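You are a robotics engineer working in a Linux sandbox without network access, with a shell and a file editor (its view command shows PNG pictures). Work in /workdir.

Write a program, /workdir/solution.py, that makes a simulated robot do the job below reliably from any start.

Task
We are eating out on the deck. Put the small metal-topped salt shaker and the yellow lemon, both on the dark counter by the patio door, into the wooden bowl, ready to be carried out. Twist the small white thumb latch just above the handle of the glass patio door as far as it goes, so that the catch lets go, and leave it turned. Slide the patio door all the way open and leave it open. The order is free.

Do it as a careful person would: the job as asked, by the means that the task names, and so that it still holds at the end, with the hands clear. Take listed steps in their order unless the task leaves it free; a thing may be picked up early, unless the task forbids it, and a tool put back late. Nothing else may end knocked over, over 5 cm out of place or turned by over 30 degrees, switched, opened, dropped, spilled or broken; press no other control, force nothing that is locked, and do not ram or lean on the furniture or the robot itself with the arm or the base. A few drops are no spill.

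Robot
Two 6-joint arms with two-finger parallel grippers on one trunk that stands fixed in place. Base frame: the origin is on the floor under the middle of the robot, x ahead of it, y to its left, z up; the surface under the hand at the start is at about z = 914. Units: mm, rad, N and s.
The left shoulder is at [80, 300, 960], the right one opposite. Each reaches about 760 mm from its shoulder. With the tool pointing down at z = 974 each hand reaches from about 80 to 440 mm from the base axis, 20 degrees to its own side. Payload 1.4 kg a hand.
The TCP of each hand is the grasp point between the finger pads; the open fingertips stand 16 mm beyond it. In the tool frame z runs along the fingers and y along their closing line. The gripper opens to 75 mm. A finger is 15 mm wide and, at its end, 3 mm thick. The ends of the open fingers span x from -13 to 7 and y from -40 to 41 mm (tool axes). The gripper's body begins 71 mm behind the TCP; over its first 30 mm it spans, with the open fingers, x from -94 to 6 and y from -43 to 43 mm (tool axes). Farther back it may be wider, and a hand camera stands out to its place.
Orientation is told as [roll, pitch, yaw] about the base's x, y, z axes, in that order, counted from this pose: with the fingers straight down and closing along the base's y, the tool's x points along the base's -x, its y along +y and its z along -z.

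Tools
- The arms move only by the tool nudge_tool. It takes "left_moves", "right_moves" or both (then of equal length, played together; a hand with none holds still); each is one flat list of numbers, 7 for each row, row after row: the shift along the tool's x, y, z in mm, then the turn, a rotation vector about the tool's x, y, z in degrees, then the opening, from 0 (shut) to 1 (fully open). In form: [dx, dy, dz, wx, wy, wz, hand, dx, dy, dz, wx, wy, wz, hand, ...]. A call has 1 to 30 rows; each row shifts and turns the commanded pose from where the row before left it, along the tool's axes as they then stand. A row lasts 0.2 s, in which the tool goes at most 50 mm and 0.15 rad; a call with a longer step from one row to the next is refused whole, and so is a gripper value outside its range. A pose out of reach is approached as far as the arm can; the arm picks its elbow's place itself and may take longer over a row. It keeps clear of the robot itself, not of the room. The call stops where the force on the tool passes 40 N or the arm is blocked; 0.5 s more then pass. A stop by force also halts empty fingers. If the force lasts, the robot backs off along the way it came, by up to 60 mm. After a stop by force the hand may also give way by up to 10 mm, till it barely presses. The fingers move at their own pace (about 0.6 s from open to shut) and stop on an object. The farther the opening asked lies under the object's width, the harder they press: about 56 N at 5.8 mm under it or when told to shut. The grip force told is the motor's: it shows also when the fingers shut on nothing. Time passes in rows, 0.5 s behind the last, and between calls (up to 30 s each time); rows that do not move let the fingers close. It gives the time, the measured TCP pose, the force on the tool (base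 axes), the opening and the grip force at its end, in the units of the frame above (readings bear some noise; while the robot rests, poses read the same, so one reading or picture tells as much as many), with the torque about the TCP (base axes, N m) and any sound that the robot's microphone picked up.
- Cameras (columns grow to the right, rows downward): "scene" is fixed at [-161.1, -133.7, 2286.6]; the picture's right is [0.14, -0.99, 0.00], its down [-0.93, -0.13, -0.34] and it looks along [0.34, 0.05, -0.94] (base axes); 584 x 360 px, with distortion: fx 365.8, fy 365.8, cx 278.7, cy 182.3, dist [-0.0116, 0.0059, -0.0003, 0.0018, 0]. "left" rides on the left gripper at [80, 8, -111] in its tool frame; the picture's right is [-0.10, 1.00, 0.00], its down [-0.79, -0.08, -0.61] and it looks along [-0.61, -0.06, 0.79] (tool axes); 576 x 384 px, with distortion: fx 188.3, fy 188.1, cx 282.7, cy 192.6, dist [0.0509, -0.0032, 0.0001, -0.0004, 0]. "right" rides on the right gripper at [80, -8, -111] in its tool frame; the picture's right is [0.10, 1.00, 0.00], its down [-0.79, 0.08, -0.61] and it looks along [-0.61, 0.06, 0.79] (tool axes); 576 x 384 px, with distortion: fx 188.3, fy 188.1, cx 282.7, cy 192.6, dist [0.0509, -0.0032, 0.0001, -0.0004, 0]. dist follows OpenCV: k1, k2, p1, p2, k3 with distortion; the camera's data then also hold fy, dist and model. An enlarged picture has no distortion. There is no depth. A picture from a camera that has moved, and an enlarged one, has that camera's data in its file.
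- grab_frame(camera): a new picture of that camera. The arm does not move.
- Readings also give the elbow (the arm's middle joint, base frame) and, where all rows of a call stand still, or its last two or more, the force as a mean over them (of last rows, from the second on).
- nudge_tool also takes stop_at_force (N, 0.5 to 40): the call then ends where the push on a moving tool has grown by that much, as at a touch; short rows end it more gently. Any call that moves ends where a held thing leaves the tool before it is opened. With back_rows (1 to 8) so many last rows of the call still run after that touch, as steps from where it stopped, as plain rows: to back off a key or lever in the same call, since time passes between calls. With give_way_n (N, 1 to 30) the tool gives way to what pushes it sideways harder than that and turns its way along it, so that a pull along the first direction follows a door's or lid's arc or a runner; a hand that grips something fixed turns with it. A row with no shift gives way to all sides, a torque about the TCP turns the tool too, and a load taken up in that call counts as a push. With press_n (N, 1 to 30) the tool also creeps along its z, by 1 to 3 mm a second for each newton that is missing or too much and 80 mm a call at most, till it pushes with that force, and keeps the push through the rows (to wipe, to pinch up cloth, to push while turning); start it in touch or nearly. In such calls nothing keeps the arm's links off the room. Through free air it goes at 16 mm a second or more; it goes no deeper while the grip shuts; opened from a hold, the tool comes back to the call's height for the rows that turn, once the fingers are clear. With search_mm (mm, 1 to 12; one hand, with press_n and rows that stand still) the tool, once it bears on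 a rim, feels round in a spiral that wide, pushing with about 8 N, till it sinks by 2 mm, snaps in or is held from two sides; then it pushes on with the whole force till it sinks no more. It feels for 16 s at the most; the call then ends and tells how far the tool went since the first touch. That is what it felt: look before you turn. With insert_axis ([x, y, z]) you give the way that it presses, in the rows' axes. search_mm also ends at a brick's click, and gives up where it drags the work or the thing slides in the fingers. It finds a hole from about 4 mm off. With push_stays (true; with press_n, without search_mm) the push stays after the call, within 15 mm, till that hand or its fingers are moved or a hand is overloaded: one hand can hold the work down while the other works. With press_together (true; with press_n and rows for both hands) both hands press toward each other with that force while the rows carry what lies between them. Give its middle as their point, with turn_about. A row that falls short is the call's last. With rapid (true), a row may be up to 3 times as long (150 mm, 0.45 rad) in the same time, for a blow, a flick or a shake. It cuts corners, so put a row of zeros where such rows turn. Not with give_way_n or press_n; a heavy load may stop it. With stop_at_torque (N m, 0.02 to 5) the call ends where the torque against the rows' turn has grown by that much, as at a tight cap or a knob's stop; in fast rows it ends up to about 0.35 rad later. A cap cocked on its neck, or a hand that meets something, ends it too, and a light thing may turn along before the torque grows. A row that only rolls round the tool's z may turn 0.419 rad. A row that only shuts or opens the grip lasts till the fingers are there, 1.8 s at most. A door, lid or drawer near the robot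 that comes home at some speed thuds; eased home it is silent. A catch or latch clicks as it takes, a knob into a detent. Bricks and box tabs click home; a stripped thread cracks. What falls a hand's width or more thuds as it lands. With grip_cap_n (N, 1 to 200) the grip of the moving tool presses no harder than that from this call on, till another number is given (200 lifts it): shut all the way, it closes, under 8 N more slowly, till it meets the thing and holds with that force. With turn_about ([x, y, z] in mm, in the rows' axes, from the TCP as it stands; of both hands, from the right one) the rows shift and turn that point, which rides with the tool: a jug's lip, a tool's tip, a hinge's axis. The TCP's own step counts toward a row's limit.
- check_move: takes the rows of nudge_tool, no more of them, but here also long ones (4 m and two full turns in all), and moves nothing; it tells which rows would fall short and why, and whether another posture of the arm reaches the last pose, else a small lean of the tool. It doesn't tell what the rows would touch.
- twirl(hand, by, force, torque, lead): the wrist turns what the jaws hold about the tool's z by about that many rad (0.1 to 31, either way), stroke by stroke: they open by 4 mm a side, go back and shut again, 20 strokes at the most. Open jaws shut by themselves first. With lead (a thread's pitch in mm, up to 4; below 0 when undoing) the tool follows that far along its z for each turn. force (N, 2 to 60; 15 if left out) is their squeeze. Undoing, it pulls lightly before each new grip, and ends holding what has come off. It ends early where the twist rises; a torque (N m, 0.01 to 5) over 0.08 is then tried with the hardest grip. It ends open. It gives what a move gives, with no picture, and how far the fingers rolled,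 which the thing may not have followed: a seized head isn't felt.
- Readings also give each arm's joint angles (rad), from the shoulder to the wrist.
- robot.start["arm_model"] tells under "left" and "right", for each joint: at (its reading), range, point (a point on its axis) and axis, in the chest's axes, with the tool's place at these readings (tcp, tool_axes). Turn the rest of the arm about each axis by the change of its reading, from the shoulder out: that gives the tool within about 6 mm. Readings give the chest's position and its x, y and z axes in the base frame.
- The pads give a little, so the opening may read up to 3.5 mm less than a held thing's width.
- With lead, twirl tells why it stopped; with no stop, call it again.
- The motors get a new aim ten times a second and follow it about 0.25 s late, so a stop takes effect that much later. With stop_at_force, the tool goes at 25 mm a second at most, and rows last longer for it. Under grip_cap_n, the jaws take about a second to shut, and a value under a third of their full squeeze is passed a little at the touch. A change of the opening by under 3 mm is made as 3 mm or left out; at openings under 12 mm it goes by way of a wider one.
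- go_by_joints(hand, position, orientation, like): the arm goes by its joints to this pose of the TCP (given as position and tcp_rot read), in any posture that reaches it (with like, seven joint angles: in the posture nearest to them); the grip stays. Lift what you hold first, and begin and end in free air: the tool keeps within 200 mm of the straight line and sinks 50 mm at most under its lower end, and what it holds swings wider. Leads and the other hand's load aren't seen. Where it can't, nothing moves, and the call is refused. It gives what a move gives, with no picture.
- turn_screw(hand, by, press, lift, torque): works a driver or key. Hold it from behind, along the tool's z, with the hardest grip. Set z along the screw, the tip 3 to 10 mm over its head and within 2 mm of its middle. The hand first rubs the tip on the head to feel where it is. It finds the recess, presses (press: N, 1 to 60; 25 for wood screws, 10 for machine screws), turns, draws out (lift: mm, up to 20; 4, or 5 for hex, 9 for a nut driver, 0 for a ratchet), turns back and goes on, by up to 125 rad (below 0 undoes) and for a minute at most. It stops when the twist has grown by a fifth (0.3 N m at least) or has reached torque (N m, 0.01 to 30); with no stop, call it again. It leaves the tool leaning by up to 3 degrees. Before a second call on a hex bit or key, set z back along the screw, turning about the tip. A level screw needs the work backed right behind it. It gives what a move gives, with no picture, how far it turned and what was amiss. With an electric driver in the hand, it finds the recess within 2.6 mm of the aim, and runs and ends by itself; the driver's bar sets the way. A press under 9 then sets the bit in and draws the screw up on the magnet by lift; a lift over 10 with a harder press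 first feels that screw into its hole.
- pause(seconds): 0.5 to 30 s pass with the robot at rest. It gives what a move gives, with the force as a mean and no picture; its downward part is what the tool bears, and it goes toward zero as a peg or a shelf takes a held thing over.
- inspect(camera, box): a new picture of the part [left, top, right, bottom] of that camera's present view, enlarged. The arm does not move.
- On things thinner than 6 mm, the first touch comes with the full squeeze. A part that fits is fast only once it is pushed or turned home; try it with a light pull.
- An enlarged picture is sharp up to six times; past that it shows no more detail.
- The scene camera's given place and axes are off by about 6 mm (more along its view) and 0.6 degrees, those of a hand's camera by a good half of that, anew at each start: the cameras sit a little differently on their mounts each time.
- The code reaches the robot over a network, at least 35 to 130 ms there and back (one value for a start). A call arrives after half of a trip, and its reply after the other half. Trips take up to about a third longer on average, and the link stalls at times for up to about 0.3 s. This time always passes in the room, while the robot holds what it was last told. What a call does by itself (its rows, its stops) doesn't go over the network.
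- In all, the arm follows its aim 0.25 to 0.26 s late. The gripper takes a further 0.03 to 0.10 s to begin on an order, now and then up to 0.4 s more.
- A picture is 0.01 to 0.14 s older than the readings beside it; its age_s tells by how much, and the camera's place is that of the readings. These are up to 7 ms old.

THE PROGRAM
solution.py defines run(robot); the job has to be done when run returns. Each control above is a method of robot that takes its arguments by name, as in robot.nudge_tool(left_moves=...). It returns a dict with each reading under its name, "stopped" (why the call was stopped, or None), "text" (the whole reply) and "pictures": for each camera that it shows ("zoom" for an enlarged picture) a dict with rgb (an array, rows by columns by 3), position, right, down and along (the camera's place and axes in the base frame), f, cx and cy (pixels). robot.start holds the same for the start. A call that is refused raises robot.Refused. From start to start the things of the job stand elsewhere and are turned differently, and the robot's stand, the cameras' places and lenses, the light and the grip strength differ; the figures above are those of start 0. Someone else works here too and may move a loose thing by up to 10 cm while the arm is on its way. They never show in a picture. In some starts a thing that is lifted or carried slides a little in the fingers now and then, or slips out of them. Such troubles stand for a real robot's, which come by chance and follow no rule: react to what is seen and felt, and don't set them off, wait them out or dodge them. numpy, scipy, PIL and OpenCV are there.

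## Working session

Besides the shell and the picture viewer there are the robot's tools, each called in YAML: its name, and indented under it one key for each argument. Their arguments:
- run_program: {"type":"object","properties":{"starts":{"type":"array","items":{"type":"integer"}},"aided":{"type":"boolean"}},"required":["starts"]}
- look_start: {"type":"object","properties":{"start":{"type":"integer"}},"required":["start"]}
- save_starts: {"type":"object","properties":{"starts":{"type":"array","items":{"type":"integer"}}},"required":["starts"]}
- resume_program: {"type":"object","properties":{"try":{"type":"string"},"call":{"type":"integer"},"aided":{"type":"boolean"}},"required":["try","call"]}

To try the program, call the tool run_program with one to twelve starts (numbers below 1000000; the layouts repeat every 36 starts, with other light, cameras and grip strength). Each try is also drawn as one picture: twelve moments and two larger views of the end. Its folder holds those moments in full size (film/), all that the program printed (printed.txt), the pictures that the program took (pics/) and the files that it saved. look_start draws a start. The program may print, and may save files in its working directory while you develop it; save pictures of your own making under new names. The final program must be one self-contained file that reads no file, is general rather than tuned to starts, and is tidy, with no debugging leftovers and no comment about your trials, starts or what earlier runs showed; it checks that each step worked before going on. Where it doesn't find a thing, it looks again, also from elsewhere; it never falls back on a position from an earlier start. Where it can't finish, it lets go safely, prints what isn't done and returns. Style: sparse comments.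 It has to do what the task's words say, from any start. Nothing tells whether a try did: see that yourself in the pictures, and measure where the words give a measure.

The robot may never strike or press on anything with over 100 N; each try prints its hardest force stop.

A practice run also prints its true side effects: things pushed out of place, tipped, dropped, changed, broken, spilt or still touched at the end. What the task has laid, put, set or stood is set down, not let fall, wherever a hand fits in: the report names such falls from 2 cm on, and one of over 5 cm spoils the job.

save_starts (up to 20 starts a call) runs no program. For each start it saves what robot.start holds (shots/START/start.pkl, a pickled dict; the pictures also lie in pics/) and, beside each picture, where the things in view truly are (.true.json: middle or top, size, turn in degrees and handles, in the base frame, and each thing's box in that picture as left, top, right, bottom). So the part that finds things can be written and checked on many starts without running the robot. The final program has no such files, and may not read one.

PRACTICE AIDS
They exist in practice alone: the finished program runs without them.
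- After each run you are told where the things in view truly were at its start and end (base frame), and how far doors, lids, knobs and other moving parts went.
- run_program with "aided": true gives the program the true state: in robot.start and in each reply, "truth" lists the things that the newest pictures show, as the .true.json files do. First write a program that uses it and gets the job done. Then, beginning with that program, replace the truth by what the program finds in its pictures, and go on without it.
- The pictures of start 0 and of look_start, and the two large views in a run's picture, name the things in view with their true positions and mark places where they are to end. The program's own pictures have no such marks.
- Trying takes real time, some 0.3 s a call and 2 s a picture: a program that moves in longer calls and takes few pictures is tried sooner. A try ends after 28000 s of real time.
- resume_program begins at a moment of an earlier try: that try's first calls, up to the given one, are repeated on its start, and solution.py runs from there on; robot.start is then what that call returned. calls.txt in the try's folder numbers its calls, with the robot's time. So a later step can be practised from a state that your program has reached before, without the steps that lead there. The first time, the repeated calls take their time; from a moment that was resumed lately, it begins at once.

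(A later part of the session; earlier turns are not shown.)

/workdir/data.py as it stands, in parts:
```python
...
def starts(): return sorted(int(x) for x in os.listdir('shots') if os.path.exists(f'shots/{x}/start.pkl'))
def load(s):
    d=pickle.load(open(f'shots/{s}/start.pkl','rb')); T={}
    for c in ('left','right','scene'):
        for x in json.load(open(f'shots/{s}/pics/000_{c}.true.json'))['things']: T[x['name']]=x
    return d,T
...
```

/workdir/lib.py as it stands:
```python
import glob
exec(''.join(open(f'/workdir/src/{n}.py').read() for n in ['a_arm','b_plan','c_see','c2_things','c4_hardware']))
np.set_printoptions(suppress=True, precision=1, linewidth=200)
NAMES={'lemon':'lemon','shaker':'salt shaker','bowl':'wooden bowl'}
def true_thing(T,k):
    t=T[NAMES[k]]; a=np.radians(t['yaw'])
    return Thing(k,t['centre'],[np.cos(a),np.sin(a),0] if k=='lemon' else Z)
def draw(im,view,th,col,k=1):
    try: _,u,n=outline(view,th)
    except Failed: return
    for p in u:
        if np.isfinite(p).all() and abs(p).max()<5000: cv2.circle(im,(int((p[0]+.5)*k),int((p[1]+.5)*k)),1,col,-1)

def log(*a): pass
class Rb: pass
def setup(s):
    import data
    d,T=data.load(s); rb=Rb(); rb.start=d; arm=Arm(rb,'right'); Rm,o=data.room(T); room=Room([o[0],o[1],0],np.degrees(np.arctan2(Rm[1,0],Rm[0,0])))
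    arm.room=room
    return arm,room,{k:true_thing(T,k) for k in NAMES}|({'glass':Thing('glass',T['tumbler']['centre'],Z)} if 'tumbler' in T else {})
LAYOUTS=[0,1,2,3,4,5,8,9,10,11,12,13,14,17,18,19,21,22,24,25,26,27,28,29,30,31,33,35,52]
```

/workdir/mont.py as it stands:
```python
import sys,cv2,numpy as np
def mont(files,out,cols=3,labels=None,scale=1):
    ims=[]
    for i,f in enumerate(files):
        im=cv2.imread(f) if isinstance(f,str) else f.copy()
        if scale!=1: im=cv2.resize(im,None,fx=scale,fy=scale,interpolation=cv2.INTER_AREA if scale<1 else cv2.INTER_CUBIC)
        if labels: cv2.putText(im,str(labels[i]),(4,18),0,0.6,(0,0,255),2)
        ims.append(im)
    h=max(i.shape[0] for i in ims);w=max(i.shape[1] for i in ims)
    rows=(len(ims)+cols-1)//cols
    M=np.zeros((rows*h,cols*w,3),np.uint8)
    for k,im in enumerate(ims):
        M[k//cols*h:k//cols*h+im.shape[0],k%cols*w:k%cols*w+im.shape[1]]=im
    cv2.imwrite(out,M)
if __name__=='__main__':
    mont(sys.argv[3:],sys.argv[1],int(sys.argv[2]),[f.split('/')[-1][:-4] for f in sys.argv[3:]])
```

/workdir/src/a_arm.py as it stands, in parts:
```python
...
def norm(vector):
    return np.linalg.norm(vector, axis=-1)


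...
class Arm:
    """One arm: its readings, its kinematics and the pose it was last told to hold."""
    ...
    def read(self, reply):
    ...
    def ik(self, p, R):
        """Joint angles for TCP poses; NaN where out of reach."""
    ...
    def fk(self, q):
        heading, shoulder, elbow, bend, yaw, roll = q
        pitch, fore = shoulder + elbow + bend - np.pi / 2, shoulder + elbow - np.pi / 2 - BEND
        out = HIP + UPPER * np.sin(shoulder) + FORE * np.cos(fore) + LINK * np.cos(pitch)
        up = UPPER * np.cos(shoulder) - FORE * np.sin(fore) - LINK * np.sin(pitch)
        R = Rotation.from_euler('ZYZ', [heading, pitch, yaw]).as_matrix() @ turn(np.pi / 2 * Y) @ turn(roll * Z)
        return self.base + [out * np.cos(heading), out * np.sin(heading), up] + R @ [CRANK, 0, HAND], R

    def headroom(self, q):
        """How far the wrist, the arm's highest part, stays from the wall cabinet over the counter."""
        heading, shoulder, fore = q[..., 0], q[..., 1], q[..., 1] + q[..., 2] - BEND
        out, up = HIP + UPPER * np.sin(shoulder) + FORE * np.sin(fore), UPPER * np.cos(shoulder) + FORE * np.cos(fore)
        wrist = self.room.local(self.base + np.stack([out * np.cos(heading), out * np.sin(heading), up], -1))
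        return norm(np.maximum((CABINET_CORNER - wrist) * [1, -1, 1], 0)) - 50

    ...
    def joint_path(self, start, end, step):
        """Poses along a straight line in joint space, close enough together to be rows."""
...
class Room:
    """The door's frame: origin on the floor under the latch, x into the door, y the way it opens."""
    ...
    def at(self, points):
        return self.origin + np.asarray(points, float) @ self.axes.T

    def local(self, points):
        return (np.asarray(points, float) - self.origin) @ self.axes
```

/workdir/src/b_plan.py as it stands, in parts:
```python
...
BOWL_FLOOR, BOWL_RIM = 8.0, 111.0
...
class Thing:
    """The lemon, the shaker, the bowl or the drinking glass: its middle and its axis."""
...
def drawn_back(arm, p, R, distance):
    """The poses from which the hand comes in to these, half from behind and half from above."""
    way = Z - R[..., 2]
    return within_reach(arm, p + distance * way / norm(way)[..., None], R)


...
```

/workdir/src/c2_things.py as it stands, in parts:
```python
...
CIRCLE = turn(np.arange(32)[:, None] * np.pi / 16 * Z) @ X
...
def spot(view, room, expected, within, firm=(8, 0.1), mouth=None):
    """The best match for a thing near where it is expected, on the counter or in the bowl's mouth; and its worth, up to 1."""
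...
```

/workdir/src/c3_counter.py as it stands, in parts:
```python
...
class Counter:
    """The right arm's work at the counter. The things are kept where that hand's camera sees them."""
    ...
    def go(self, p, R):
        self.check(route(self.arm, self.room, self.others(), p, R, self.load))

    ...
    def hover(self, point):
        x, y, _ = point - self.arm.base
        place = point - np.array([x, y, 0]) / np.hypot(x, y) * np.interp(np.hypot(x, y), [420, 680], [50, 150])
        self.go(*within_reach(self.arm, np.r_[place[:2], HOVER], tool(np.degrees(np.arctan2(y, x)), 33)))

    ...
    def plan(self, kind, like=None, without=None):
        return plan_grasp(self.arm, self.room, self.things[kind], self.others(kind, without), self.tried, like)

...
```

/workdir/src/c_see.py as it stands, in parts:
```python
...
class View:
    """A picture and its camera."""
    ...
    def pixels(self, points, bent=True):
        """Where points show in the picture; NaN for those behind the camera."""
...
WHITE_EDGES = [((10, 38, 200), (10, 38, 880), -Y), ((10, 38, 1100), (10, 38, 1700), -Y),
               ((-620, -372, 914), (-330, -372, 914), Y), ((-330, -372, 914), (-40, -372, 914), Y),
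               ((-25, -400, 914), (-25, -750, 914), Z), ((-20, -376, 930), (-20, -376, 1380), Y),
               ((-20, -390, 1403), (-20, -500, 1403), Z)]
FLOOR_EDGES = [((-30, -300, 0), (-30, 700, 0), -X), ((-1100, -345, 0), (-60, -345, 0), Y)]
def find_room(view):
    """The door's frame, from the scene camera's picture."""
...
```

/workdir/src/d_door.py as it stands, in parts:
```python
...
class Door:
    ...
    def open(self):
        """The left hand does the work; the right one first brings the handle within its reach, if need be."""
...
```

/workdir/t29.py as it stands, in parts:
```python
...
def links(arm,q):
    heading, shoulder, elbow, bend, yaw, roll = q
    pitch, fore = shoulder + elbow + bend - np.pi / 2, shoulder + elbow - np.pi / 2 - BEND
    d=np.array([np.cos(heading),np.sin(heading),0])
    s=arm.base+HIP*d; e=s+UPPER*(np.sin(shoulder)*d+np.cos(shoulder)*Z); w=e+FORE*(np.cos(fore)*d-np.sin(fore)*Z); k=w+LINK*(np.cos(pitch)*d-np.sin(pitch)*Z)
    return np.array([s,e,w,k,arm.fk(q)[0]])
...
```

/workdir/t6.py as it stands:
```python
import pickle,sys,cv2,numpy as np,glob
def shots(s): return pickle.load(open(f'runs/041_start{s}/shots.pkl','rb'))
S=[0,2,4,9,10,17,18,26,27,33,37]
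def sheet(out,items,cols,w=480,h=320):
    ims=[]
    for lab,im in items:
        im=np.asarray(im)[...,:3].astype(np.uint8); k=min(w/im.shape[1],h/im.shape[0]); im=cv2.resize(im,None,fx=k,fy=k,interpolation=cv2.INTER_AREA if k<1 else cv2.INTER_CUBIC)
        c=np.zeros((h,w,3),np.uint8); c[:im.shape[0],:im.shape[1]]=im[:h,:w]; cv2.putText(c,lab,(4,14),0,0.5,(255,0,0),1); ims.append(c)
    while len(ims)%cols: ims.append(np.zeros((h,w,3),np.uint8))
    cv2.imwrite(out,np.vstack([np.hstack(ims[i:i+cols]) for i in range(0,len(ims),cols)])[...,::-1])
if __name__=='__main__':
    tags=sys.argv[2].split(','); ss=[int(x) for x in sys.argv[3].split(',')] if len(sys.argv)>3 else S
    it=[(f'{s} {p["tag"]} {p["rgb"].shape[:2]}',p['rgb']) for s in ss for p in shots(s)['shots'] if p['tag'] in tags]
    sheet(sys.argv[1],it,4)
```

save_starts:
  starts: [1032,1033,1034,1035,1036,1037,1038,1039,1041,1043,1044,1045,1046,1047,1048,1049,1052,1053,1054,1055]

```text
shots/1032: start.pkl, pics/000_scene.true.json, pics/000_right.true.json, pics/000_left.true.json
shots/1033: start.pkl, pics/000_scene.true.json, pics/000_right.true.json, pics/000_left.true.json
shots/1034: start.pkl, pics/000_scene.true.json, pics/000_right.true.json, pics/000_left.true.json
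shots/1035: start.pkl, pics/000_scene.true.json, pics/000_right.true.json, pics/000_left.true.json
shots/1036: start.pkl, pics/000_scene.true.json, pics/000_right.true.json, pics/000_left.true.json
shots/1037: start.pkl, pics/000_scene.true.json, pics/000_right.true.json, pics/000_left.true.json
shots/1038: start.pkl, pics/000_scene.true.json, pics/000_right.true.json, pics/000_left.true.json
shots/1039: start.pkl, pics/000_scene.true.json, pics/000_right.true.json, pics/000_left.true.json
shots/1041: start.pkl, pics/000_scene.true.json, pics/000_right.true.json, pics/000_left.true.json
shots/1043: start.pkl, pics/000_scene.true.json, pics/000_right.true.json, pics/000_left.true.json
shots/1044: start.pkl, pics/000_scene.true.json, pics/000_right.true.json, pics/000_left.true.json
shots/1045: start.pkl, pics/000_scene.true.json, pics/000_right.true.json, pics/000_left.true.json
shots/1046: start.pkl, pics/000_scene.true.json, pics/000_right.true.json, pics/000_left.true.json
shots/1047: start.pkl, pics/000_scene.true.json, pics/000_right.true.json, pics/000_left.true.json
shots/1048: start.pkl, pics/000_scene.true.json, pics/000_right.true.json, pics/000_left.true.json
shots/1049: start.pkl, pics/000_scene.true.json, pics/000_right.true.json, pics/000_left.true.json
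shots/1052: start.pkl, pics/000_scene.true.json, pics/000_right.true.json, pics/000_left.true.json
shots/1053: start.pkl, pics/000_scene.true.json, pics/000_right.true.json, pics/000_left.true.json
shots/1054: start.pkl, pics/000_scene.true.json, pics/000_right.true.json, pics/000_left.true.json
shots/1055: start.pkl, pics/000_scene.true.json, pics/000_right.true.json, pics/000_left.true.json
```

save_starts:
  starts: [1056,1057,1058,1061,1062,1063,1065,1066,1068,1069,1070,1071,1072,1073,1074,1075,1077,1079,1060,1024]

```text
shots/1056: start.pkl, pics/000_scene.true.json, pics/000_right.true.json, pics/000_left.true.json
shots/1057: start.pkl, pics/000_scene.true.json, pics/000_right.true.json, pics/000_left.true.json
shots/1058: start.pkl, pics/000_scene.true.json, pics/000_right.true.json, pics/000_left.true.json
shots/1061: start.pkl, pics/000_scene.true.json, pics/000_right.true.json, pics/000_left.true.json
shots/1062: start.pkl, pics/000_scene.true.json, pics/000_right.true.json, pics/000_left.true.json
shots/1063: start.pkl, pics/000_scene.true.json, pics/000_right.true.json, pics/000_left.true.json
shots/1065: start.pkl, pics/000_scene.true.json, pics/000_right.true.json, pics/000_left.true.json
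shots/1066: start.pkl, pics/000_scene.true.json, pics/000_right.true.json, pics/000_left.true.json
shots/1068: start.pkl, pics/000_scene.true.json, pics/000_right.true.json, pics/000_left.true.json
shots/1069: start.pkl, pics/000_scene.true.json, pics/000_right.true.json, pics/000_left.true.json
shots/1070: start.pkl, pics/000_scene.true.json, pics/000_right.true.json, pics/000_left.true.json
shots/1071: start.pkl, pics/000_scene.true.json, pics/000_right.true.json, pics/000_left.true.json
shots/1072: start.pkl, pics/000_scene.true.json, pics/000_right.true.json, pics/000_left.true.json
shots/1073: start.pkl, pics/000_scene.true.json, pics/000_right.true.json, pics/000_left.true.json
shots/1074: start.pkl, pics/000_scene.true.json, pics/000_right.true.json, pics/000_left.true.json
shots/1075: start.pkl, pics/000_scene.true.json, pics/000_right.true.json, pics/000_left.true.json
shots/1077: start.pkl, pics/000_scene.true.json, pics/000_right.true.json, pics/000_left.true.json
shots/1079: start.pkl, pics/000_scene.true.json, pics/000_right.true.json, pics/000_left.true.json
shots/1060: start.pkl, pics/000_scene.true.json, pics/000_right.true.json, pics/000_left.true.json
shots/1024: start.pkl, pics/000_scene.true.json, pics/000_right.true.json, pics/000_left.true.json
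```

```bash
cd /workdir; sed -n 1,30p runs/052_start160/log.txt | cut -c1-420; sed -n 50,66p runs/052_start185/log.txt | cut -c1-200; ls runs/052_start160/film
```

```text
    7 room [692.6 -80.5  -0. ] -0.7400000000000001 0.7620189
   10 pic 0 zoom
   10 overlook 10 [('bowl', array([ 252., -650.,  970.]), array([0., 0., 1.]), np.float64(0.99)), ('lemon', array([ 475., -706.,  942.]), array([1., 0., 0.]), np.float64(0.97)), ('shaker', array([ 478., -622.,  958.]), array([0., 0., 1.]), np.float64(0.88)), ('glass', array([ 365., -886.,  960.]), array([0., 0., 1.]), np.float32(0.31))]
   13 pic 1 right
   13 glance bowl [ 232.9 -692.3  994.7] [0. 0. 1.] 0.98 [-18.8 -42.5  25.2]
   13    also lemon [ 459.6 -743.1  967.7] 0.96 [3.6 5.4 0. ]
   13    also shaker [ 447.3 -652.2  983.2] 0.58 [-12.3  12.   -0. ]
   17 pic 2 right
   17 top [-14.2  -2.7 -11.2] 0.90
   17 in bowl lemon 0
   17 in bowl shaker 370
   20 pic 3 right
   20 glance lemon [ 459.1 -746.7  973. ] [1. 0. 0.] 0.96 [-0.5 -3.5  5.3]
   20    also bowl [ 231.1 -687.2 1000. ] 0.49 [-1.8  5.2  0.1]
   20    also shaker [ 450.1 -660.1  988.5] 0.39 [-9.5  4.1 -0. ]
   20 plan lemon [ 451.6 -748.6  975.1] 22.6
   23 STOP right stopped in row 7 (right hand): the arm was blocked (forearm on something outside); the com
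   23 TROUBLE the hand was stopped: stopped in row 7 (right hand): the arm was blocked (forearm on something outside); the commanded pose is now the measured one
   27 pic 4 zoom
   27 overlook 10 [('bowl', array([ 252., -650.,  970.]), array([0., 0., 1.]), np.float64(1.0)), ('lemon', array([ 475., -706.,  942.]), array([ 1., -0.,  0.]), np.float64(0.97)), ('shaker', array([ 478., -622.,  958.]), array([0., 0., 1.]), np.float64(0.87)), ('glass', array([ 368., -883.,  960.]), array([0., 0., 1.]), np.float32(0.32))]
   31 pic 5 right
   31 glance bowl [ 231.6 -693.6  994.3] [0. 0. 1.] 0.99 [-20.  -44.   24.7]
   31    also lemon [ 458.2 -744.7  967.3] 1.00 [3.3 5.4 0. ]
   31    also shaker [ 446.1 -653.5  982.8] 0.54 [-12.3  12.1  -0. ]
   34 pic 6 right
   34 top [-13.8  -1.8 -11.5] 0.89
   34 in bowl lemon 0
   34 in bowl shaker 649
   34    lies [-85.3 -51.6  -3.5] [0. 0. 1.]
   38 pic 7 right
   60 pic 10 right
   60 sight shaker [ 451.  -593.3  964.3] [0. 0. 1.] 0.75 [-1.8 -2.  -1.4]
   60 plan shaker [ 448.3 -591.2  973.3] 0.0
   61   settle [ 0.1  1.9 -1.4] [ 0.  4.  4. -4. -1. -3.] [-3.  6. -5.  1. -2. -3.]
   62   settle [-1.8  0.5 -5. ] [-1.  5. -0. -1. -1. -3.] [ 0. 11.  1. -5. -2. -2.]
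   63   settle [ 0.   0.4 -0.5] [-1. 13.  1. -5. -3. -4.] [-3.  4. -7.  4.  5. -2.]
   63 pic 11 right
   63 sight shaker [ 450.6 -595.1  962.1] [0. 0. 1.] 0.65 [-0.4 -1.9 -2.3]
   64   settle [-2.   2.2 -3. ] [-2.  9. -3. -0.  1. -3.] [-3.  8.  1.  0. -2. -1.]
   65   settle [2.8 0.9 1.8] [-4. 14. -2. -0.  0. -4.] [-1. -2. -6.  0.  0. -0.]
   69 gripped 37.4 [-2.1  0.3  6.5] [-2.   1.3 -0.6]
   73 STOP right stopped in row 7 (right hand): the arm was blocked; the commanded pose is now the measured
   73 TROUBLE the hand was stopped: stopped in row 7 (right hand): the arm was blocked; the commanded pose is now the measured one
   74 STOP right stopped in row 3 (right hand): the arm was blocked; the commanded pose is now the measured
   74 TROUBLE the hand was stopped: stopped in row 3 (right hand): the arm was blocked; the commanded pose is now the measured one
   75 pic 12 right
   75 glance bowl [ 260.2 -693.6  979.6] [0. 0. 1.] 0.89 [2.9 1.  5.9]
00_0s.png
01_38s.png
02_64s.png
03_102s.png
04_130s.png
05_189s.png
06_237s.png
07_332s.png
08_411s.png
09_565s.png
10_661s.png
11_769s.png
```

```bash
cd /workdir; python3 mont.py v/a.png 2 runs/052_start160/film/01*.png runs/052_start160/film/02*.png runs/052_start160/film/03*.png runs/052_start160/film/04*.png; grep -n "STOP\|TROUBLE\|plan \|gripped" runs/052_start160/log.txt | head -50 | cut -c1-150; cat > t33.py <<'E'
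from lib import *
exec(open('src/c3_counter.py').read())
exec(open('t29.py').read().split('arm,room,things=setup(0)')[1].split("arm.through=through")[0])
arm,room,things=setup(1024); print(room.origin)
true=room; room=arm.room=Room([692.6,-80.5,0],-0.74)
def through(qs,**k):
    qs=[arm.ik(*arm.aim),*qs]; print('n postures',len(qs)); row=0
    for a,b in zip(qs,qs[1:]):
        for pose in arm.joint_path(a,b,40):
            row+=1; q=arm.ik(*pose); L=true.local(links(arm,q))
            if SHOW: print(row,L[1].round(),L[2].round(),L[3].round(),L[4].round(),q.round(2),arm.headroom(q).round())
    arm.aim=arm.fk(qs[-1]); return True
arm.through=through
c=Counter(None,arm,room); c.things=things
things['lemon']=Thing('lemon',[459.1,-746.7,973],[1,0,0]); things['shaker'].middle[:]=[450.1,-660.1,988.5]; things['bowl'].middle[:]=[231.1,-687.2,1000]
things['glass']=Thing('glass',[346,-928,990],Z)
SHOW=False; c.hover(things['bowl'].middle); c.hover(things['lemon'].middle); SHOW=True
p,R,cost=c.plan('lemon'); print(p,cost); c.go(*drawn_back(arm,p,R,70))
E
python3 t33.py
```

```text
16:   20 plan lemon [ 451.6 -748.6  975.1] 22.6
17:   23 STOP right stopped in row 7 (right hand): the arm was blocked (forearm on something outside); the com
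18:   23 TROUBLE the hand was stopped: stopped in row 7 (right hand): the arm was blocked (forearm on something outside); the commanded pose is now th
33:   38 plan lemon [ 450.5 -751.7  974. ] 20.9
36:   42 plan lemon [ 444.1 -756.3  961.1] 16.2
46:   49 TROUBLE a pose is out of reach
60:   67 plan lemon [ 463.3 -767.4  966.8] 13.6
61:   69 STOP right stopped in row 4 (right hand): the force on the tool passed its limit at 40 N (the reading
62:   69 TROUBLE the hand was stopped: stopped in row 4 (right hand): the force on the tool passed its limit at 40 N (the readings are from after the 
76:   84 plan lemon [ 463.9 -766.4  968.4] 13.6
77:   86 STOP right stopped in row 4 (right hand): the force on the tool passed its limit at 40 N (the reading
78:   86 TROUBLE the hand was stopped: stopped in row 4 (right hand): the force on the tool passed its limit at 40 N (the readings are from after the 
93:  100 plan lemon [ 464.8 -767.   967.5] 12.7
94:  102 STOP right stopped in row 4 (right hand): the force on the tool passed its limit at 40 N (the reading
95:  102 TROUBLE the hand was stopped: stopped in row 4 (right hand): the force on the tool passed its limit at 40 N (the readings are from after the 
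110:  117 plan lemon [ 464.1 -766.6  967.4] 13.4
111:  119 STOP right stopped in row 4 (right hand): the arm was blocked; the commanded pose is now the measured
112:  119 TROUBLE the hand was stopped: stopped in row 4 (right hand): the arm was blocked; the commanded pose is now the measured one
127:  134 plan lemon [ 464.9 -767.1  967.8] 12.6
128:  136 STOP right stopped in row 6 (right hand): the arm was blocked; the commanded pose is now the measured
129:  136 TROUBLE the hand was stopped: stopped in row 6 (right hand): the arm was blocked; the commanded pose is now the measured one
144:  151 plan lemon [ 465.1 -766.3  967.2] 12.8
145:  153 STOP right stopped in row 5 (right hand): the arm was blocked; the commanded pose is now the measured
146:  153 TROUBLE the hand was stopped: stopped in row 5 (right hand): the arm was blocked; the commanded pose is now the measured one
161:  168 plan shaker [ 473.4 -665.6  979.7] 0.2
164:  170 plan shaker [ 466.4 -663.   975.2] 0.2
173:  179 gripped 35.6 [3.9 0.3 8.3] [-3.3  1.7 -0.8]
174:  183 STOP right stopped in row 8 (right hand): the arm was blocked; the commanded pose is now the measured
175:  183 TROUBLE the hand was stopped: stopped in row 8 (right hand): the arm was blocked; the commanded pose is now the measured one
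176:  184 STOP right stopped in row 3 (right hand): the arm was blocked; the commanded pose is now the measured
177:  184 TROUBLE the hand was stopped: stopped in row 3 (right hand): the arm was blocked; the commanded pose is now the measured one
198:  206 plan lemon [ 465.1 -766.4  968.1] 6.5
199:  207 STOP right stopped in row 4 (right hand): the arm was blocked; the commanded pose is now the measured
200:  207 TROUBLE the hand was stopped: stopped in row 4 (right hand): the arm was blocked; the commanded pose is now the measured one
214:  222 plan lemon [ 465.  -765.9  967.4] 11.0
215:  224 STOP right stopped in row 6 (right hand): the arm was blocked; the commanded pose is now the measured
216:  224 TROUBLE the hand was stopped: stopped in row 6 (right hand): the arm was blocked; the commanded pose is now the measured one
242:  298 STOP left stopped in row 6 (left hand): the arm was blocked (hand on something outside); the command
244:  301 STOP left stopped in row 9 (left hand): the force on the tool passed its limit at 40 N (the readings
246:  304 STOP left stopped in row 10 (left hand): the arm was blocked (hand on something outside); the comman
248:  308 STOP left stopped in row 10 (left hand): the arm was blocked (hand on something outside); the comman
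250:  311 STOP left stopped in row 9 (left hand): the force on the tool passed its limit at 40 N (the readings
252:  314 STOP left stopped in row 9 (left hand): the force on the tool passed its limit at 40 N (the readings
254:  317 STOP left stopped in row 9 (left hand): the force on the tool passed its limit at 40 N (the readings
256:  321 STOP left stopped in row 11 (left hand): the arm was blocked (hand on something outside); the comman
260:  340 STOP left stopped in row 10 (left hand): the arm was blocked (hand on something outside); the comman
262:  344 STOP left stopped in row 10 (left hand): the arm was blocked (hand on something outside); the comman
264:  347 STOP left stopped in row 10 (left hand): the arm was blocked (hand on something outside); the comman
266:  350 STOP left stopped in row 10 (left hand): the arm was blocked (hand on something outside); the comman
268:  354 STOP left stopped in row 10 (left hand): the arm was blocked (hand on something outside); the comman
[670. -94.   0.]
n postures 4
n postures 2
[ 451.57 -748.67  975.11] 19.13322052838243
n postures 3
1 [-543. -283. 1211.] [-392. -458. 1312.] [-356. -500. 1263.] [-288. -570. 1121.] [-0.86  0.32  1.08  0.89  0.06 -0.12] 29.0
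2 [-540. -290. 1209.] [-393. -465. 1314.] [-357. -508. 1265.] [-287. -576. 1123.] [-0.87  0.34  1.04  0.91  0.13 -0.24] 26.0
3 [-537. -296. 1206.] [-394. -473. 1315.] [-359. -516. 1266.] [-285. -582. 1126.] [-0.89  0.37  0.99  0.93  0.19 -0.36] 25.0
4 [-534. -303. 1203.] [-395. -480. 1317.] [-361. -524. 1268.] [-283. -588. 1129.] [-0.91  0.4   0.94  0.95  0.25 -0.49] 24.0
5 [-531. -310. 1200.] [-396. -487. 1318.] [-363. -532. 1269.] [-280. -595. 1132.] [-0.92  0.43  0.89  0.97  0.31 -0.61] 24.0
6 [-529. -317. 1197.] [-398. -495. 1319.] [-365. -539. 1269.] [-278. -601. 1135.] [-0.94  0.46  0.85  0.99  0.38 -0.73] 25.0
7 [-527. -323. 1193.] [-400. -502. 1319.] [-368. -547. 1270.] [-275. -607. 1139.] [-0.95  0.49  0.8   1.01  0.44 -0.85] 26.0
8 [-525. -330. 1189.] [-402. -508. 1320.] [-371. -554. 1270.] [-272. -613. 1143.] [-0.97  0.52  0.75  1.03  0.5  -0.97] 27.0
9 [-523. -337. 1185.] [-405. -515. 1320.] [-375. -561. 1270.] [-269. -619. 1147.] [-0.99  0.55  0.7   1.05  0.57 -1.09] 29.0
10 [-522. -344. 1181.] [-408. -522. 1320.] [-378. -568. 1270.] [-266. -624. 1152.] [-1.    0.58  0.65  1.07  0.63 -1.22] 31.0
11 [-520. -351. 1177.] [-411. -528. 1319.] [-382. -575. 1270.] [-263. -629. 1158.] [-1.02  0.61  0.61  1.09  0.69 -1.34] 34.0
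12 [-514. -361. 1168.] [-401. -544. 1299.] [-373. -589. 1246.] [-258. -637. 1129.] [-1.02  0.66  0.61  1.09  0.69 -1.34] 41.0
13 [-508. -370. 1159.] [-391. -560. 1278.] [-365. -602. 1222.] [-253. -644. 1099.] [-1.02  0.72  0.61  1.09  0.69 -1.34] 53.0
14 [-503. -379. 1149.] [-382. -574. 1255.] [-358. -613. 1197.] [-250. -650. 1069.] [-1.02  0.77  0.61  1.09  0.69 -1.34] 70.0
15 [-497. -388. 1139.] [-374. -587. 1232.] [-352. -624. 1172.] [-247. -655. 1039.] [-1.02  0.83  0.61  1.09  0.69 -1.34] 91.0
```

View /workdir/v/a.png

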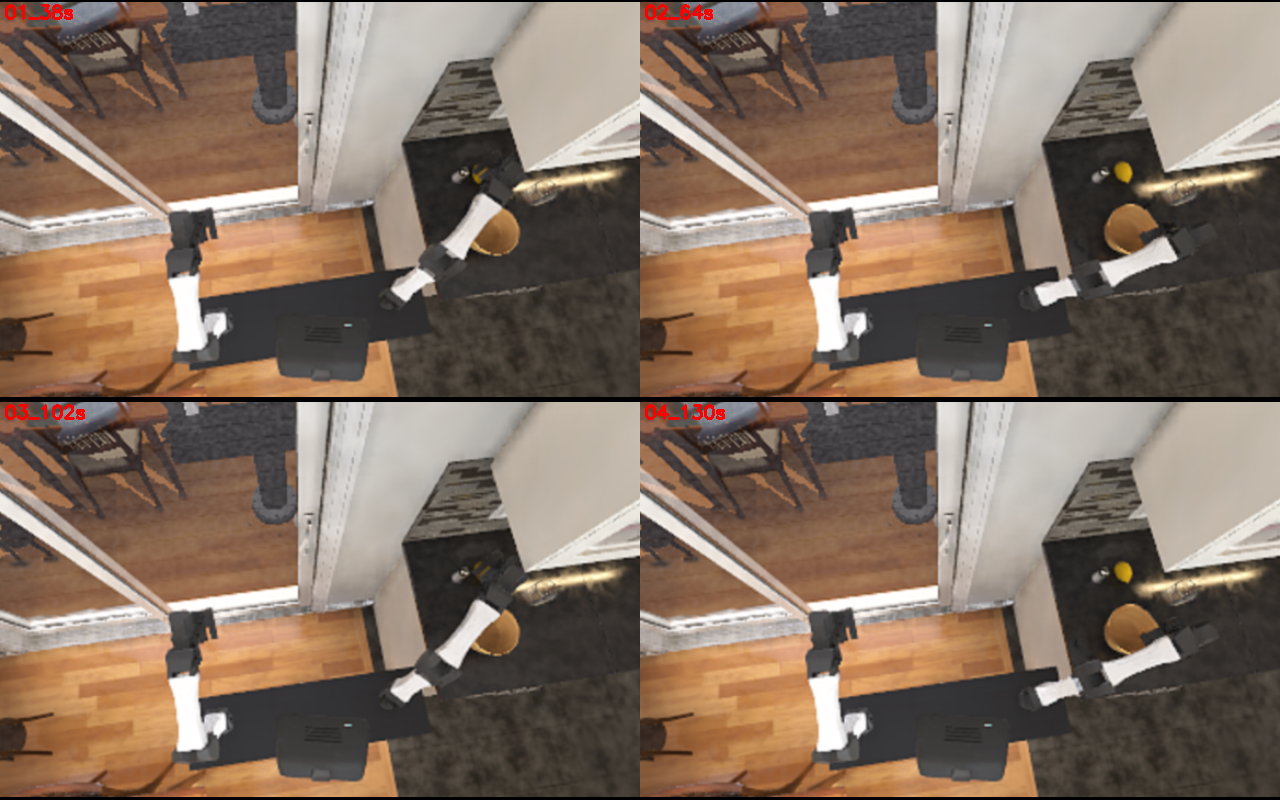

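```bash
cd /workdir; cat > t34.py <<'E'
from lib import *
import data,os
rows=[]
for s in data.starts():
    try: d,T=data.load(s); Rm,org=data.room(T)
    except Exception as e: print('no door',s); continue
    v=View(d['pictures']['scene']); room=Room(org*[1,1,0],np.degrees(np.arctan2(Rm[1,0],Rm[0,0])))
    r,sc=find_room(v); c=room.local(v.position)
    rows.append((s,*c,norm((r.origin-org)[:2]),r.heading-room.heading,sc))
rows=np.array(rows); np.save('v/rooms.npy',rows)
for r in rows[np.argsort(rows[:,-1])][:32]: print(int(r[0]),r[1:4].round(),r[4].round(),r[5].round(1),r[6].round(2))
print(len(rows), np.percentile(rows[:,4],[50,90]))
E
python3 t34.py
```

```text
1062 [-688. -709. 2008.] 178.0 21.2 0.34
172 [-565. -622. 2124.] 146.0 9.4 0.35
170 [-235. 1101. 1786.] 120.0 -59.0 0.38
33 [-1232.  -944.  1929.] 10.0 0.6 0.4
1034 [-204. 1067. 1830.] 260.0 -67.5 0.42
1013 [-1141.  -833.  2117.] 23.0 0.7 0.42
1071 [-849. -755. 1884.] 148.0 0.3 0.43
37 [-188.  815. 2074.] 31.0 -0.4 0.44
1065 [-1093.  -885.  2130.] 13.0 -0.5 0.46
18 [-975. -600. 1925.] 6.0 0.0 0.46
1070 [-442. -361. 2258.] 22.0 1.3 0.48
1044 [-856. -901. 2288.] 404.0 32.8 0.48
53 [-318.  551. 2218.] 9.0 -0.4 0.51
1010 [-1240.  -891.  2014.] 39.0 -0.4 0.51
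1032 [-355. 1296. 2116.] 44.0 0.3 0.52
1069 [-1094.  -847.  2128.] 11.0 0.5 0.53
10 [-870. -596. 2014.] 13.0 0.7 0.54
1018 [-547.  446. 2275.] 10.0 0.5 0.54
1079 [-588.  446. 2280.] 15.0 0.0 0.54
1068 [-606. 1244. 2133.] 25.0 -1.8 0.54
1054 [-638.  360. 2281.] 19.0 -0.2 0.56
1025 [-732.  362. 2216.] 2.0 0.1 0.57
1046 [-805. -909. 1717.] 30.0 0.5 0.57
1057 [-372.  440. 2266.] 11.0 -0.8 0.58
1048 [-569.  304. 2299.] 17.0 0.5 0.59
26 [-612. -312. 2249.] 17.0 0.8 0.59
89 [-527.  -46. 2283.] 12.0 0.7 0.6
1012 [-499.  414. 2282.] 21.0 0.4 0.6
125 [-371.  574. 2209.] 6.0 0.3 0.6
1022 [-328.  442. 2270.] 13.0 -0.0 0.61
27 [-560.  290. 2309.] 44.0 0.5 0.62
1061 [-531. -208. 2249.] 12.0 -1.0 0.62
94 [13.35 35.13]
```

```bash
cd /workdir; cat > t35.py <<'E'
from lib import *
import data,sys
from t6 import sheet
it=[]
for s in map(int,sys.argv[1:]):
    arm,room,things=setup(s); d,T=data.load(s); v=View(d['pictures']['scene']); im=np.uint8(np.clip(v.rgb,0,255)).copy()
    for a,b,_ in WHITE_EDGES+FLOOR_EDGES:
        for p in v.pixels(room.at(np.linspace(a,b,14))):
            if np.isfinite(p).all() and abs(p).max()<3000: cv2.circle(im,(int(p[0]+.5),int(p[1]+.5)),1,(255,0,0),-1)
    it.append((str(s),im))
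sheet('v/a.png',it,3,520,320)
E
python3 t35.py 1062 1034 1071 1044 1013 1070 1032 1046 1068
```

```text
(no output)
```

View /workdir/v/a.png

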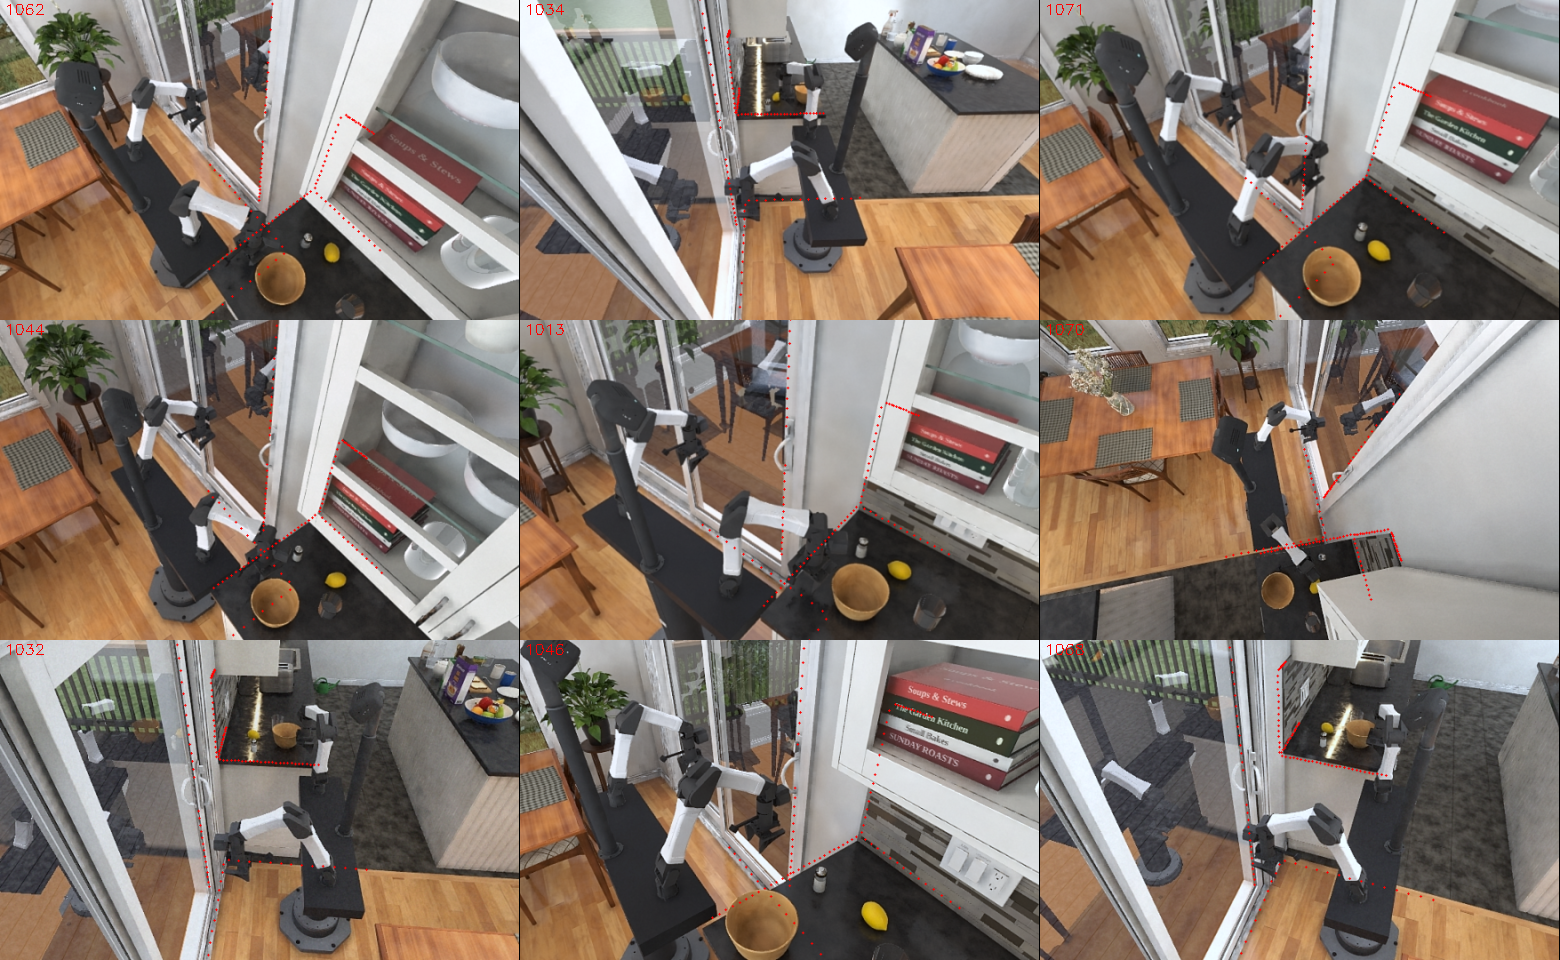

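```bash
cd /workdir; cat > t30.py <<'E'
from lib import *
import data,pickle
ims=[]
def box(im,v,room,k,x0,y0,z0,col):
    for a,b in [((x0,y0,z0),(-20,y0,z0)),((x0,y0,z0),(x0,-1300,z0)),((x0,y0,z0),(x0,y0,1900))]:
        for p in v.pixels(room.at(np.linspace(a,b,50))):
            if np.isfinite(p).all() and abs(p).max()<3000: cv2.circle(im,(int((p[0]+.5)*k),int((p[1]+.5)*k)),1,col,-1)
for s in (1046,1013,1068,1032,1034,1071):
    arm,room,things=setup(s); d,T=data.load(s)
    v=View(d['pictures']['scene']); k=4
    im=cv2.resize(np.uint8(np.clip(v.rgb,0,255)),None,fx=k,fy=k,interpolation=cv2.INTER_CUBIC)
    box(im,v,room,k,-340,-510,1370,(255,0,0))
    c=v.pixels(room.at([-340,-510,1370]))*k; x,y=int(np.clip(c[0]-250,0,im.shape[1]-500)),int(np.clip(c[1]-200,0,im.shape[0]-400))
    ims.append(im[y:y+400,x:x+500])
cv2.imwrite('v/a.png',np.vstack([np.hstack(ims[:3]),np.hstack(ims[3:])])[:,:,::-1])
E
python3 t30.py; python3 - <<'E'
import pickle,numpy as np
d=pickle.load(open('/workdir/shots/0/start.pkl','rb')); m=d['arm_model']['right']
print(m if not isinstance(m,dict) else {k:v for k,v in m.items()})
E
```

```text
{'at': [-1.02416, 0.03142, 0.0, 1.77832, 1.32977, 1.58057, -1.01945], 'range': [[-2.58309, 3.01942], [-1.53589, 2.05949], [0.0, 0.0], [0.03491, 3.05433], [-1.53589, 1.53589], [0.03491, 3.10669], [-2.05949, 2.05949]], 'point': [[60.0, -300.0, -40.9], [70.4, -317.1, 0.0], [70.4, -317.1, 0.0], [74.7, -324.2, 263.9], [205.8, -539.6, 264.2], [226.4, -573.5, 190.3], [205.6, -540.0, 154.9]], 'axis': [[0.0, 0.0, 1.0], [0.8543, 0.5198, 0.0], [0.0, 0.0, 0.0], [0.8543, 0.5198, 0.0], [0.8543, 0.5198, 0.0], [-0.5198, 0.8543, -0.0022], [-0.0072, -0.0069, -1.0]], 'slides': [False, False, False, False, False, False, False], 'tcp': [160.7, -540.7, 24.2], 'tool_axes': [[-1.0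, 0.0049, 0.0072], [0.0048, 1.0, -0.0069], [-0.0072, -0.0069, -1.0]]}
```

View /workdir/v/a.png

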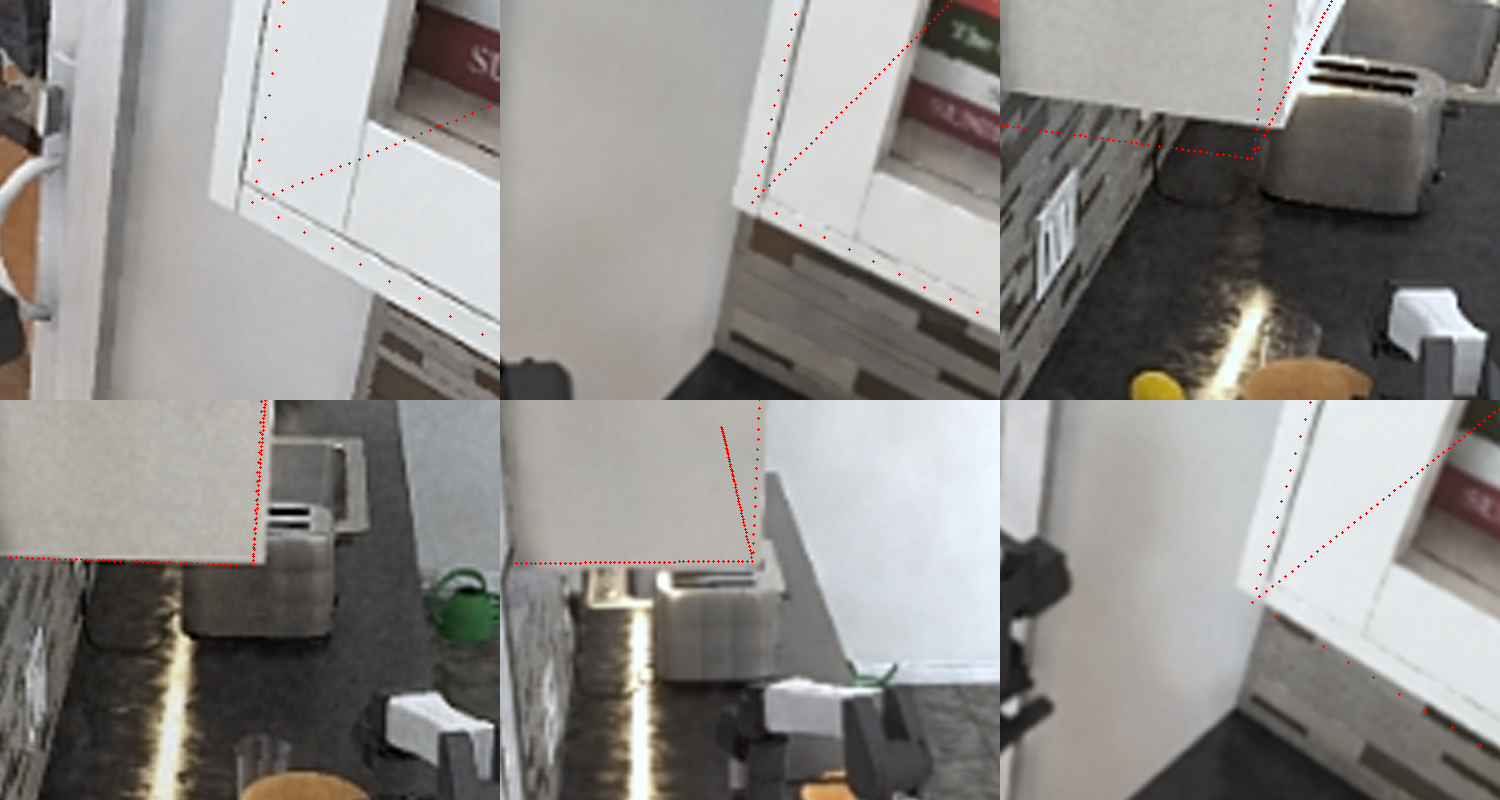

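```bash
cd /workdir; cat > t36.py <<'E'
from lib import *
import data,pickle
exec(open('t29.py').read().split('arm,room,things=setup(0)')[1].split("def through")[0])
ims=[]
for s,side in ((170,'left'),(1034,'left'),(1046,'left'),(1013,'right'),(1046,'right'),(1068,'left')):
    d,T=data.load(s); rb=Rb(); rb.start=d; arm=Arm(rb,side)
    v=View(d['pictures']['scene']); k=4
    im=cv2.resize(np.uint8(np.clip(v.rgb*1.3,0,255)),None,fx=k,fy=k,interpolation=cv2.INTER_CUBIC)
    L=links(arm,arm.q); u=(v.pixels(L)+.5)*k
    for p,P in zip(u,L):
        cv2.circle(im,tuple(p.astype(int)),3,(255,0,0),-1); cv2.circle(im,tuple(p.astype(int)),int(50*k*v.focal[0]/((P-v.position)@v.axes[2])),(0,255,0),1)
    c=u[2]; x,y=int(np.clip(c[0]-250,0,im.shape[1]-500)),int(np.clip(c[1]-170,0,im.shape[0]-400))
    ims.append(im[y:y+400,x:x+500])
cv2.imwrite('v/a.png',np.vstack([np.hstack(ims[:3]),np.hstack(ims[3:])])[:,:,::-1])
E
python3 t36.py
```

```text
(no output)
```

View /workdir/v/a.png

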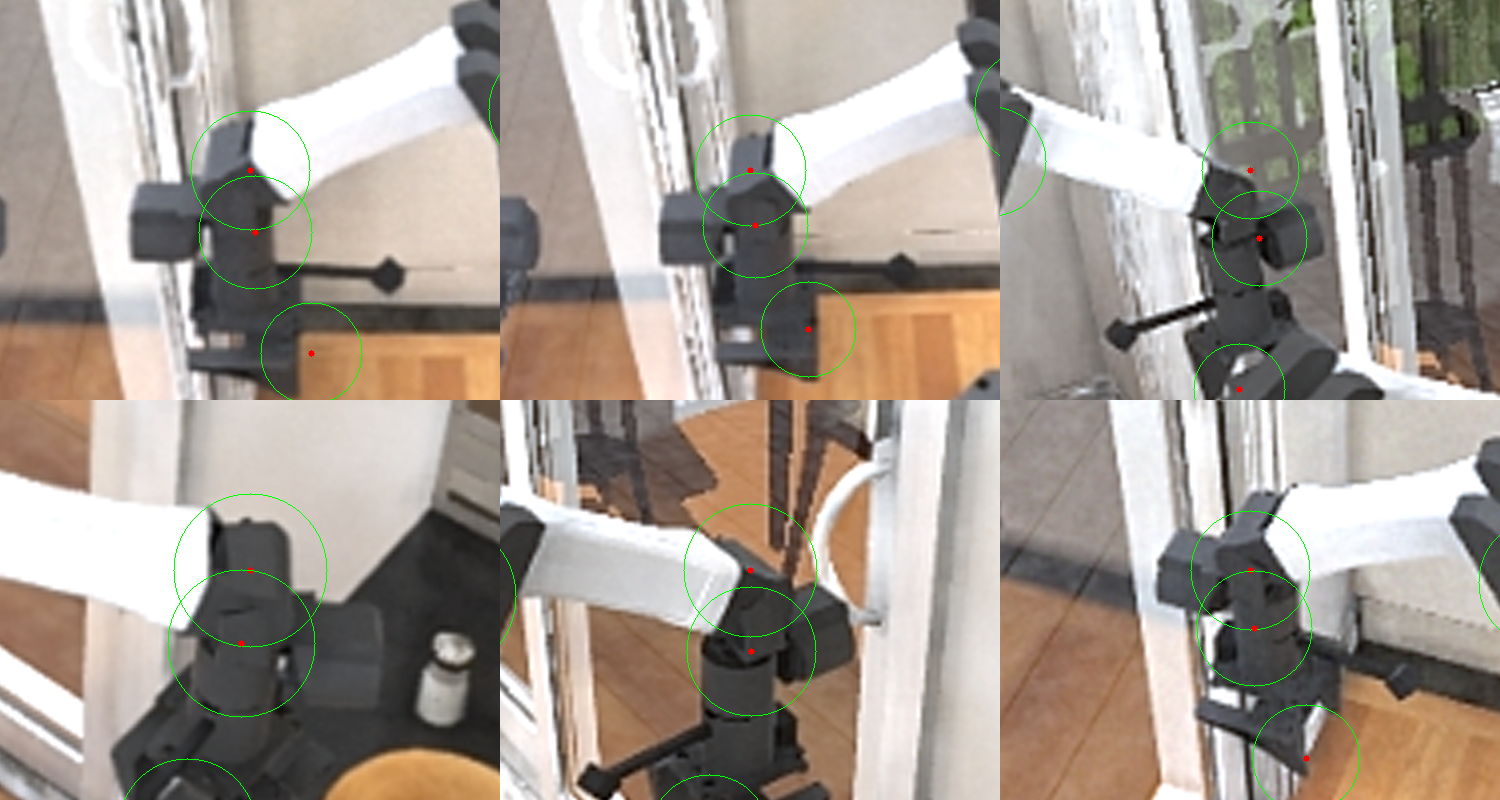

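```bash
cd /workdir; grep -h "in bowl shaker" runs/049*/log.txt runs/05[012]*/log.txt | awk '{print $NF}' | sort -n | uniq | tr '\n' ' '; echo; grep -h "in bowl lemon" runs/049*/log.txt runs/05[012]*/log.txt | awk '{print $NF}' | sort -n | uniq | tr '\n' ' '; sed -n 36,47p runs/052_start160/log.txt | cut -c1-200; cat > t37.py <<'E'
from lib import *
import pickle
from t6 import sheet
it=[]
for run,s,idx,m in [('052_start160',1024,2,[232.9,-692.3,994.7]),('052_start160',1024,6,[231.6,-693.6,994.3]),('051_start168',24,-1,[246,-674,968])]:
    S=pickle.load(open(f'runs/{run}/shots.pkl','rb')); arm,room,_=setup(s); v=View(S[idx])
    im=np.uint8(np.clip(v.rgb,0,255)).copy()
    bowl,sc=spot(v,room,Thing('bowl',m,Z),70,firm=(0.05,0.1))
    rim = v.pixels(bowl.middle + 70 * CIRCLE + BOWL_RIM / 2 * Z); cv2.polylines(im,[rim.astype(np.int32)],True,(0,255,0)); draw(im,v,bowl,(255,0,0))
    it.append((run+' '+str(idx),im))
sheet('v/a.png',it,3,520,346)
E
python3 t37.py
```

```text
0 2 4 6 7 8 11 12 13 20 33 34 35 36 37 49 53 57 61 62 65 69 80 81 89 95 115 116 119 147 149 157 160 165 370 399 424 436 465 473 490 649 663 1667 1674 1683 1734 1764 1796 1824 1907 1963 2031 2168 2323 2503 2517 2576 2591 2594 2947 3157 3782 3861 3916 4626 
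0 2548 2941 2977 2998 3052 3107 3242 3276 3431 3489 3505 3522 3785 3890 3923 4035 4192 4202 4215 4232 4235 4264 4292 4328 4344 4370 4429 4461 4468 4511 4545 4549 4567 4820 4916 5161 5184 5330 5349 5384 5438 5604 6073 6333    42 plan lemon [ 444.1 -756.3  961.1] 16.2
   44   settle [ -0.6 -10.1   3.3] [  3. -32.  50.   2.   4. -19.] [ -2. -25.  39.  30.   1. -26.]
   45   settle [-15.3 -21.   -9.4] [  1. -28.  45.  16.   3. -22.] [  9. -73. 203. -51. -14. -19.]
   46   settle [ -6.8 -18.7  -0.4] [  7. -50.  50. -20.  -7. -36.] [ -0. -61. 135.  -2.   3. -17.]
   46   settle [-13.4 -23.8  -4.5] [  7. -50.  50. -21.  -5. -48.] [ -0. -48. 142.   5.   3.  -9.]
   46 pic 9 right
   46 sight lemon [ 467.4 -757.   957.2] [1. 0. 0.] 1.00 [15.6 -2.8 -3.1]
   47   settle [ -3.3 -14.8  -0.3] [  3. -49.  50.  -8.  -1. -29.] [  3. -47.  98.   6.  -3. -26.]
   48   settle [-12.4 -19.2  -4.7] [  5. -50.  50.  -4.  -3. -47.] [  2. -34. 108.   1.  -4. -11.]
   49   settle [-15.1 -21.4  -6.6] [  7. -50.  50.  -3.  -6. -54.] [  2. -34. 124.  -6.  -3.   0.]
   49 TROUBLE a pose is out of reach
   57 pic 10 zoom
```

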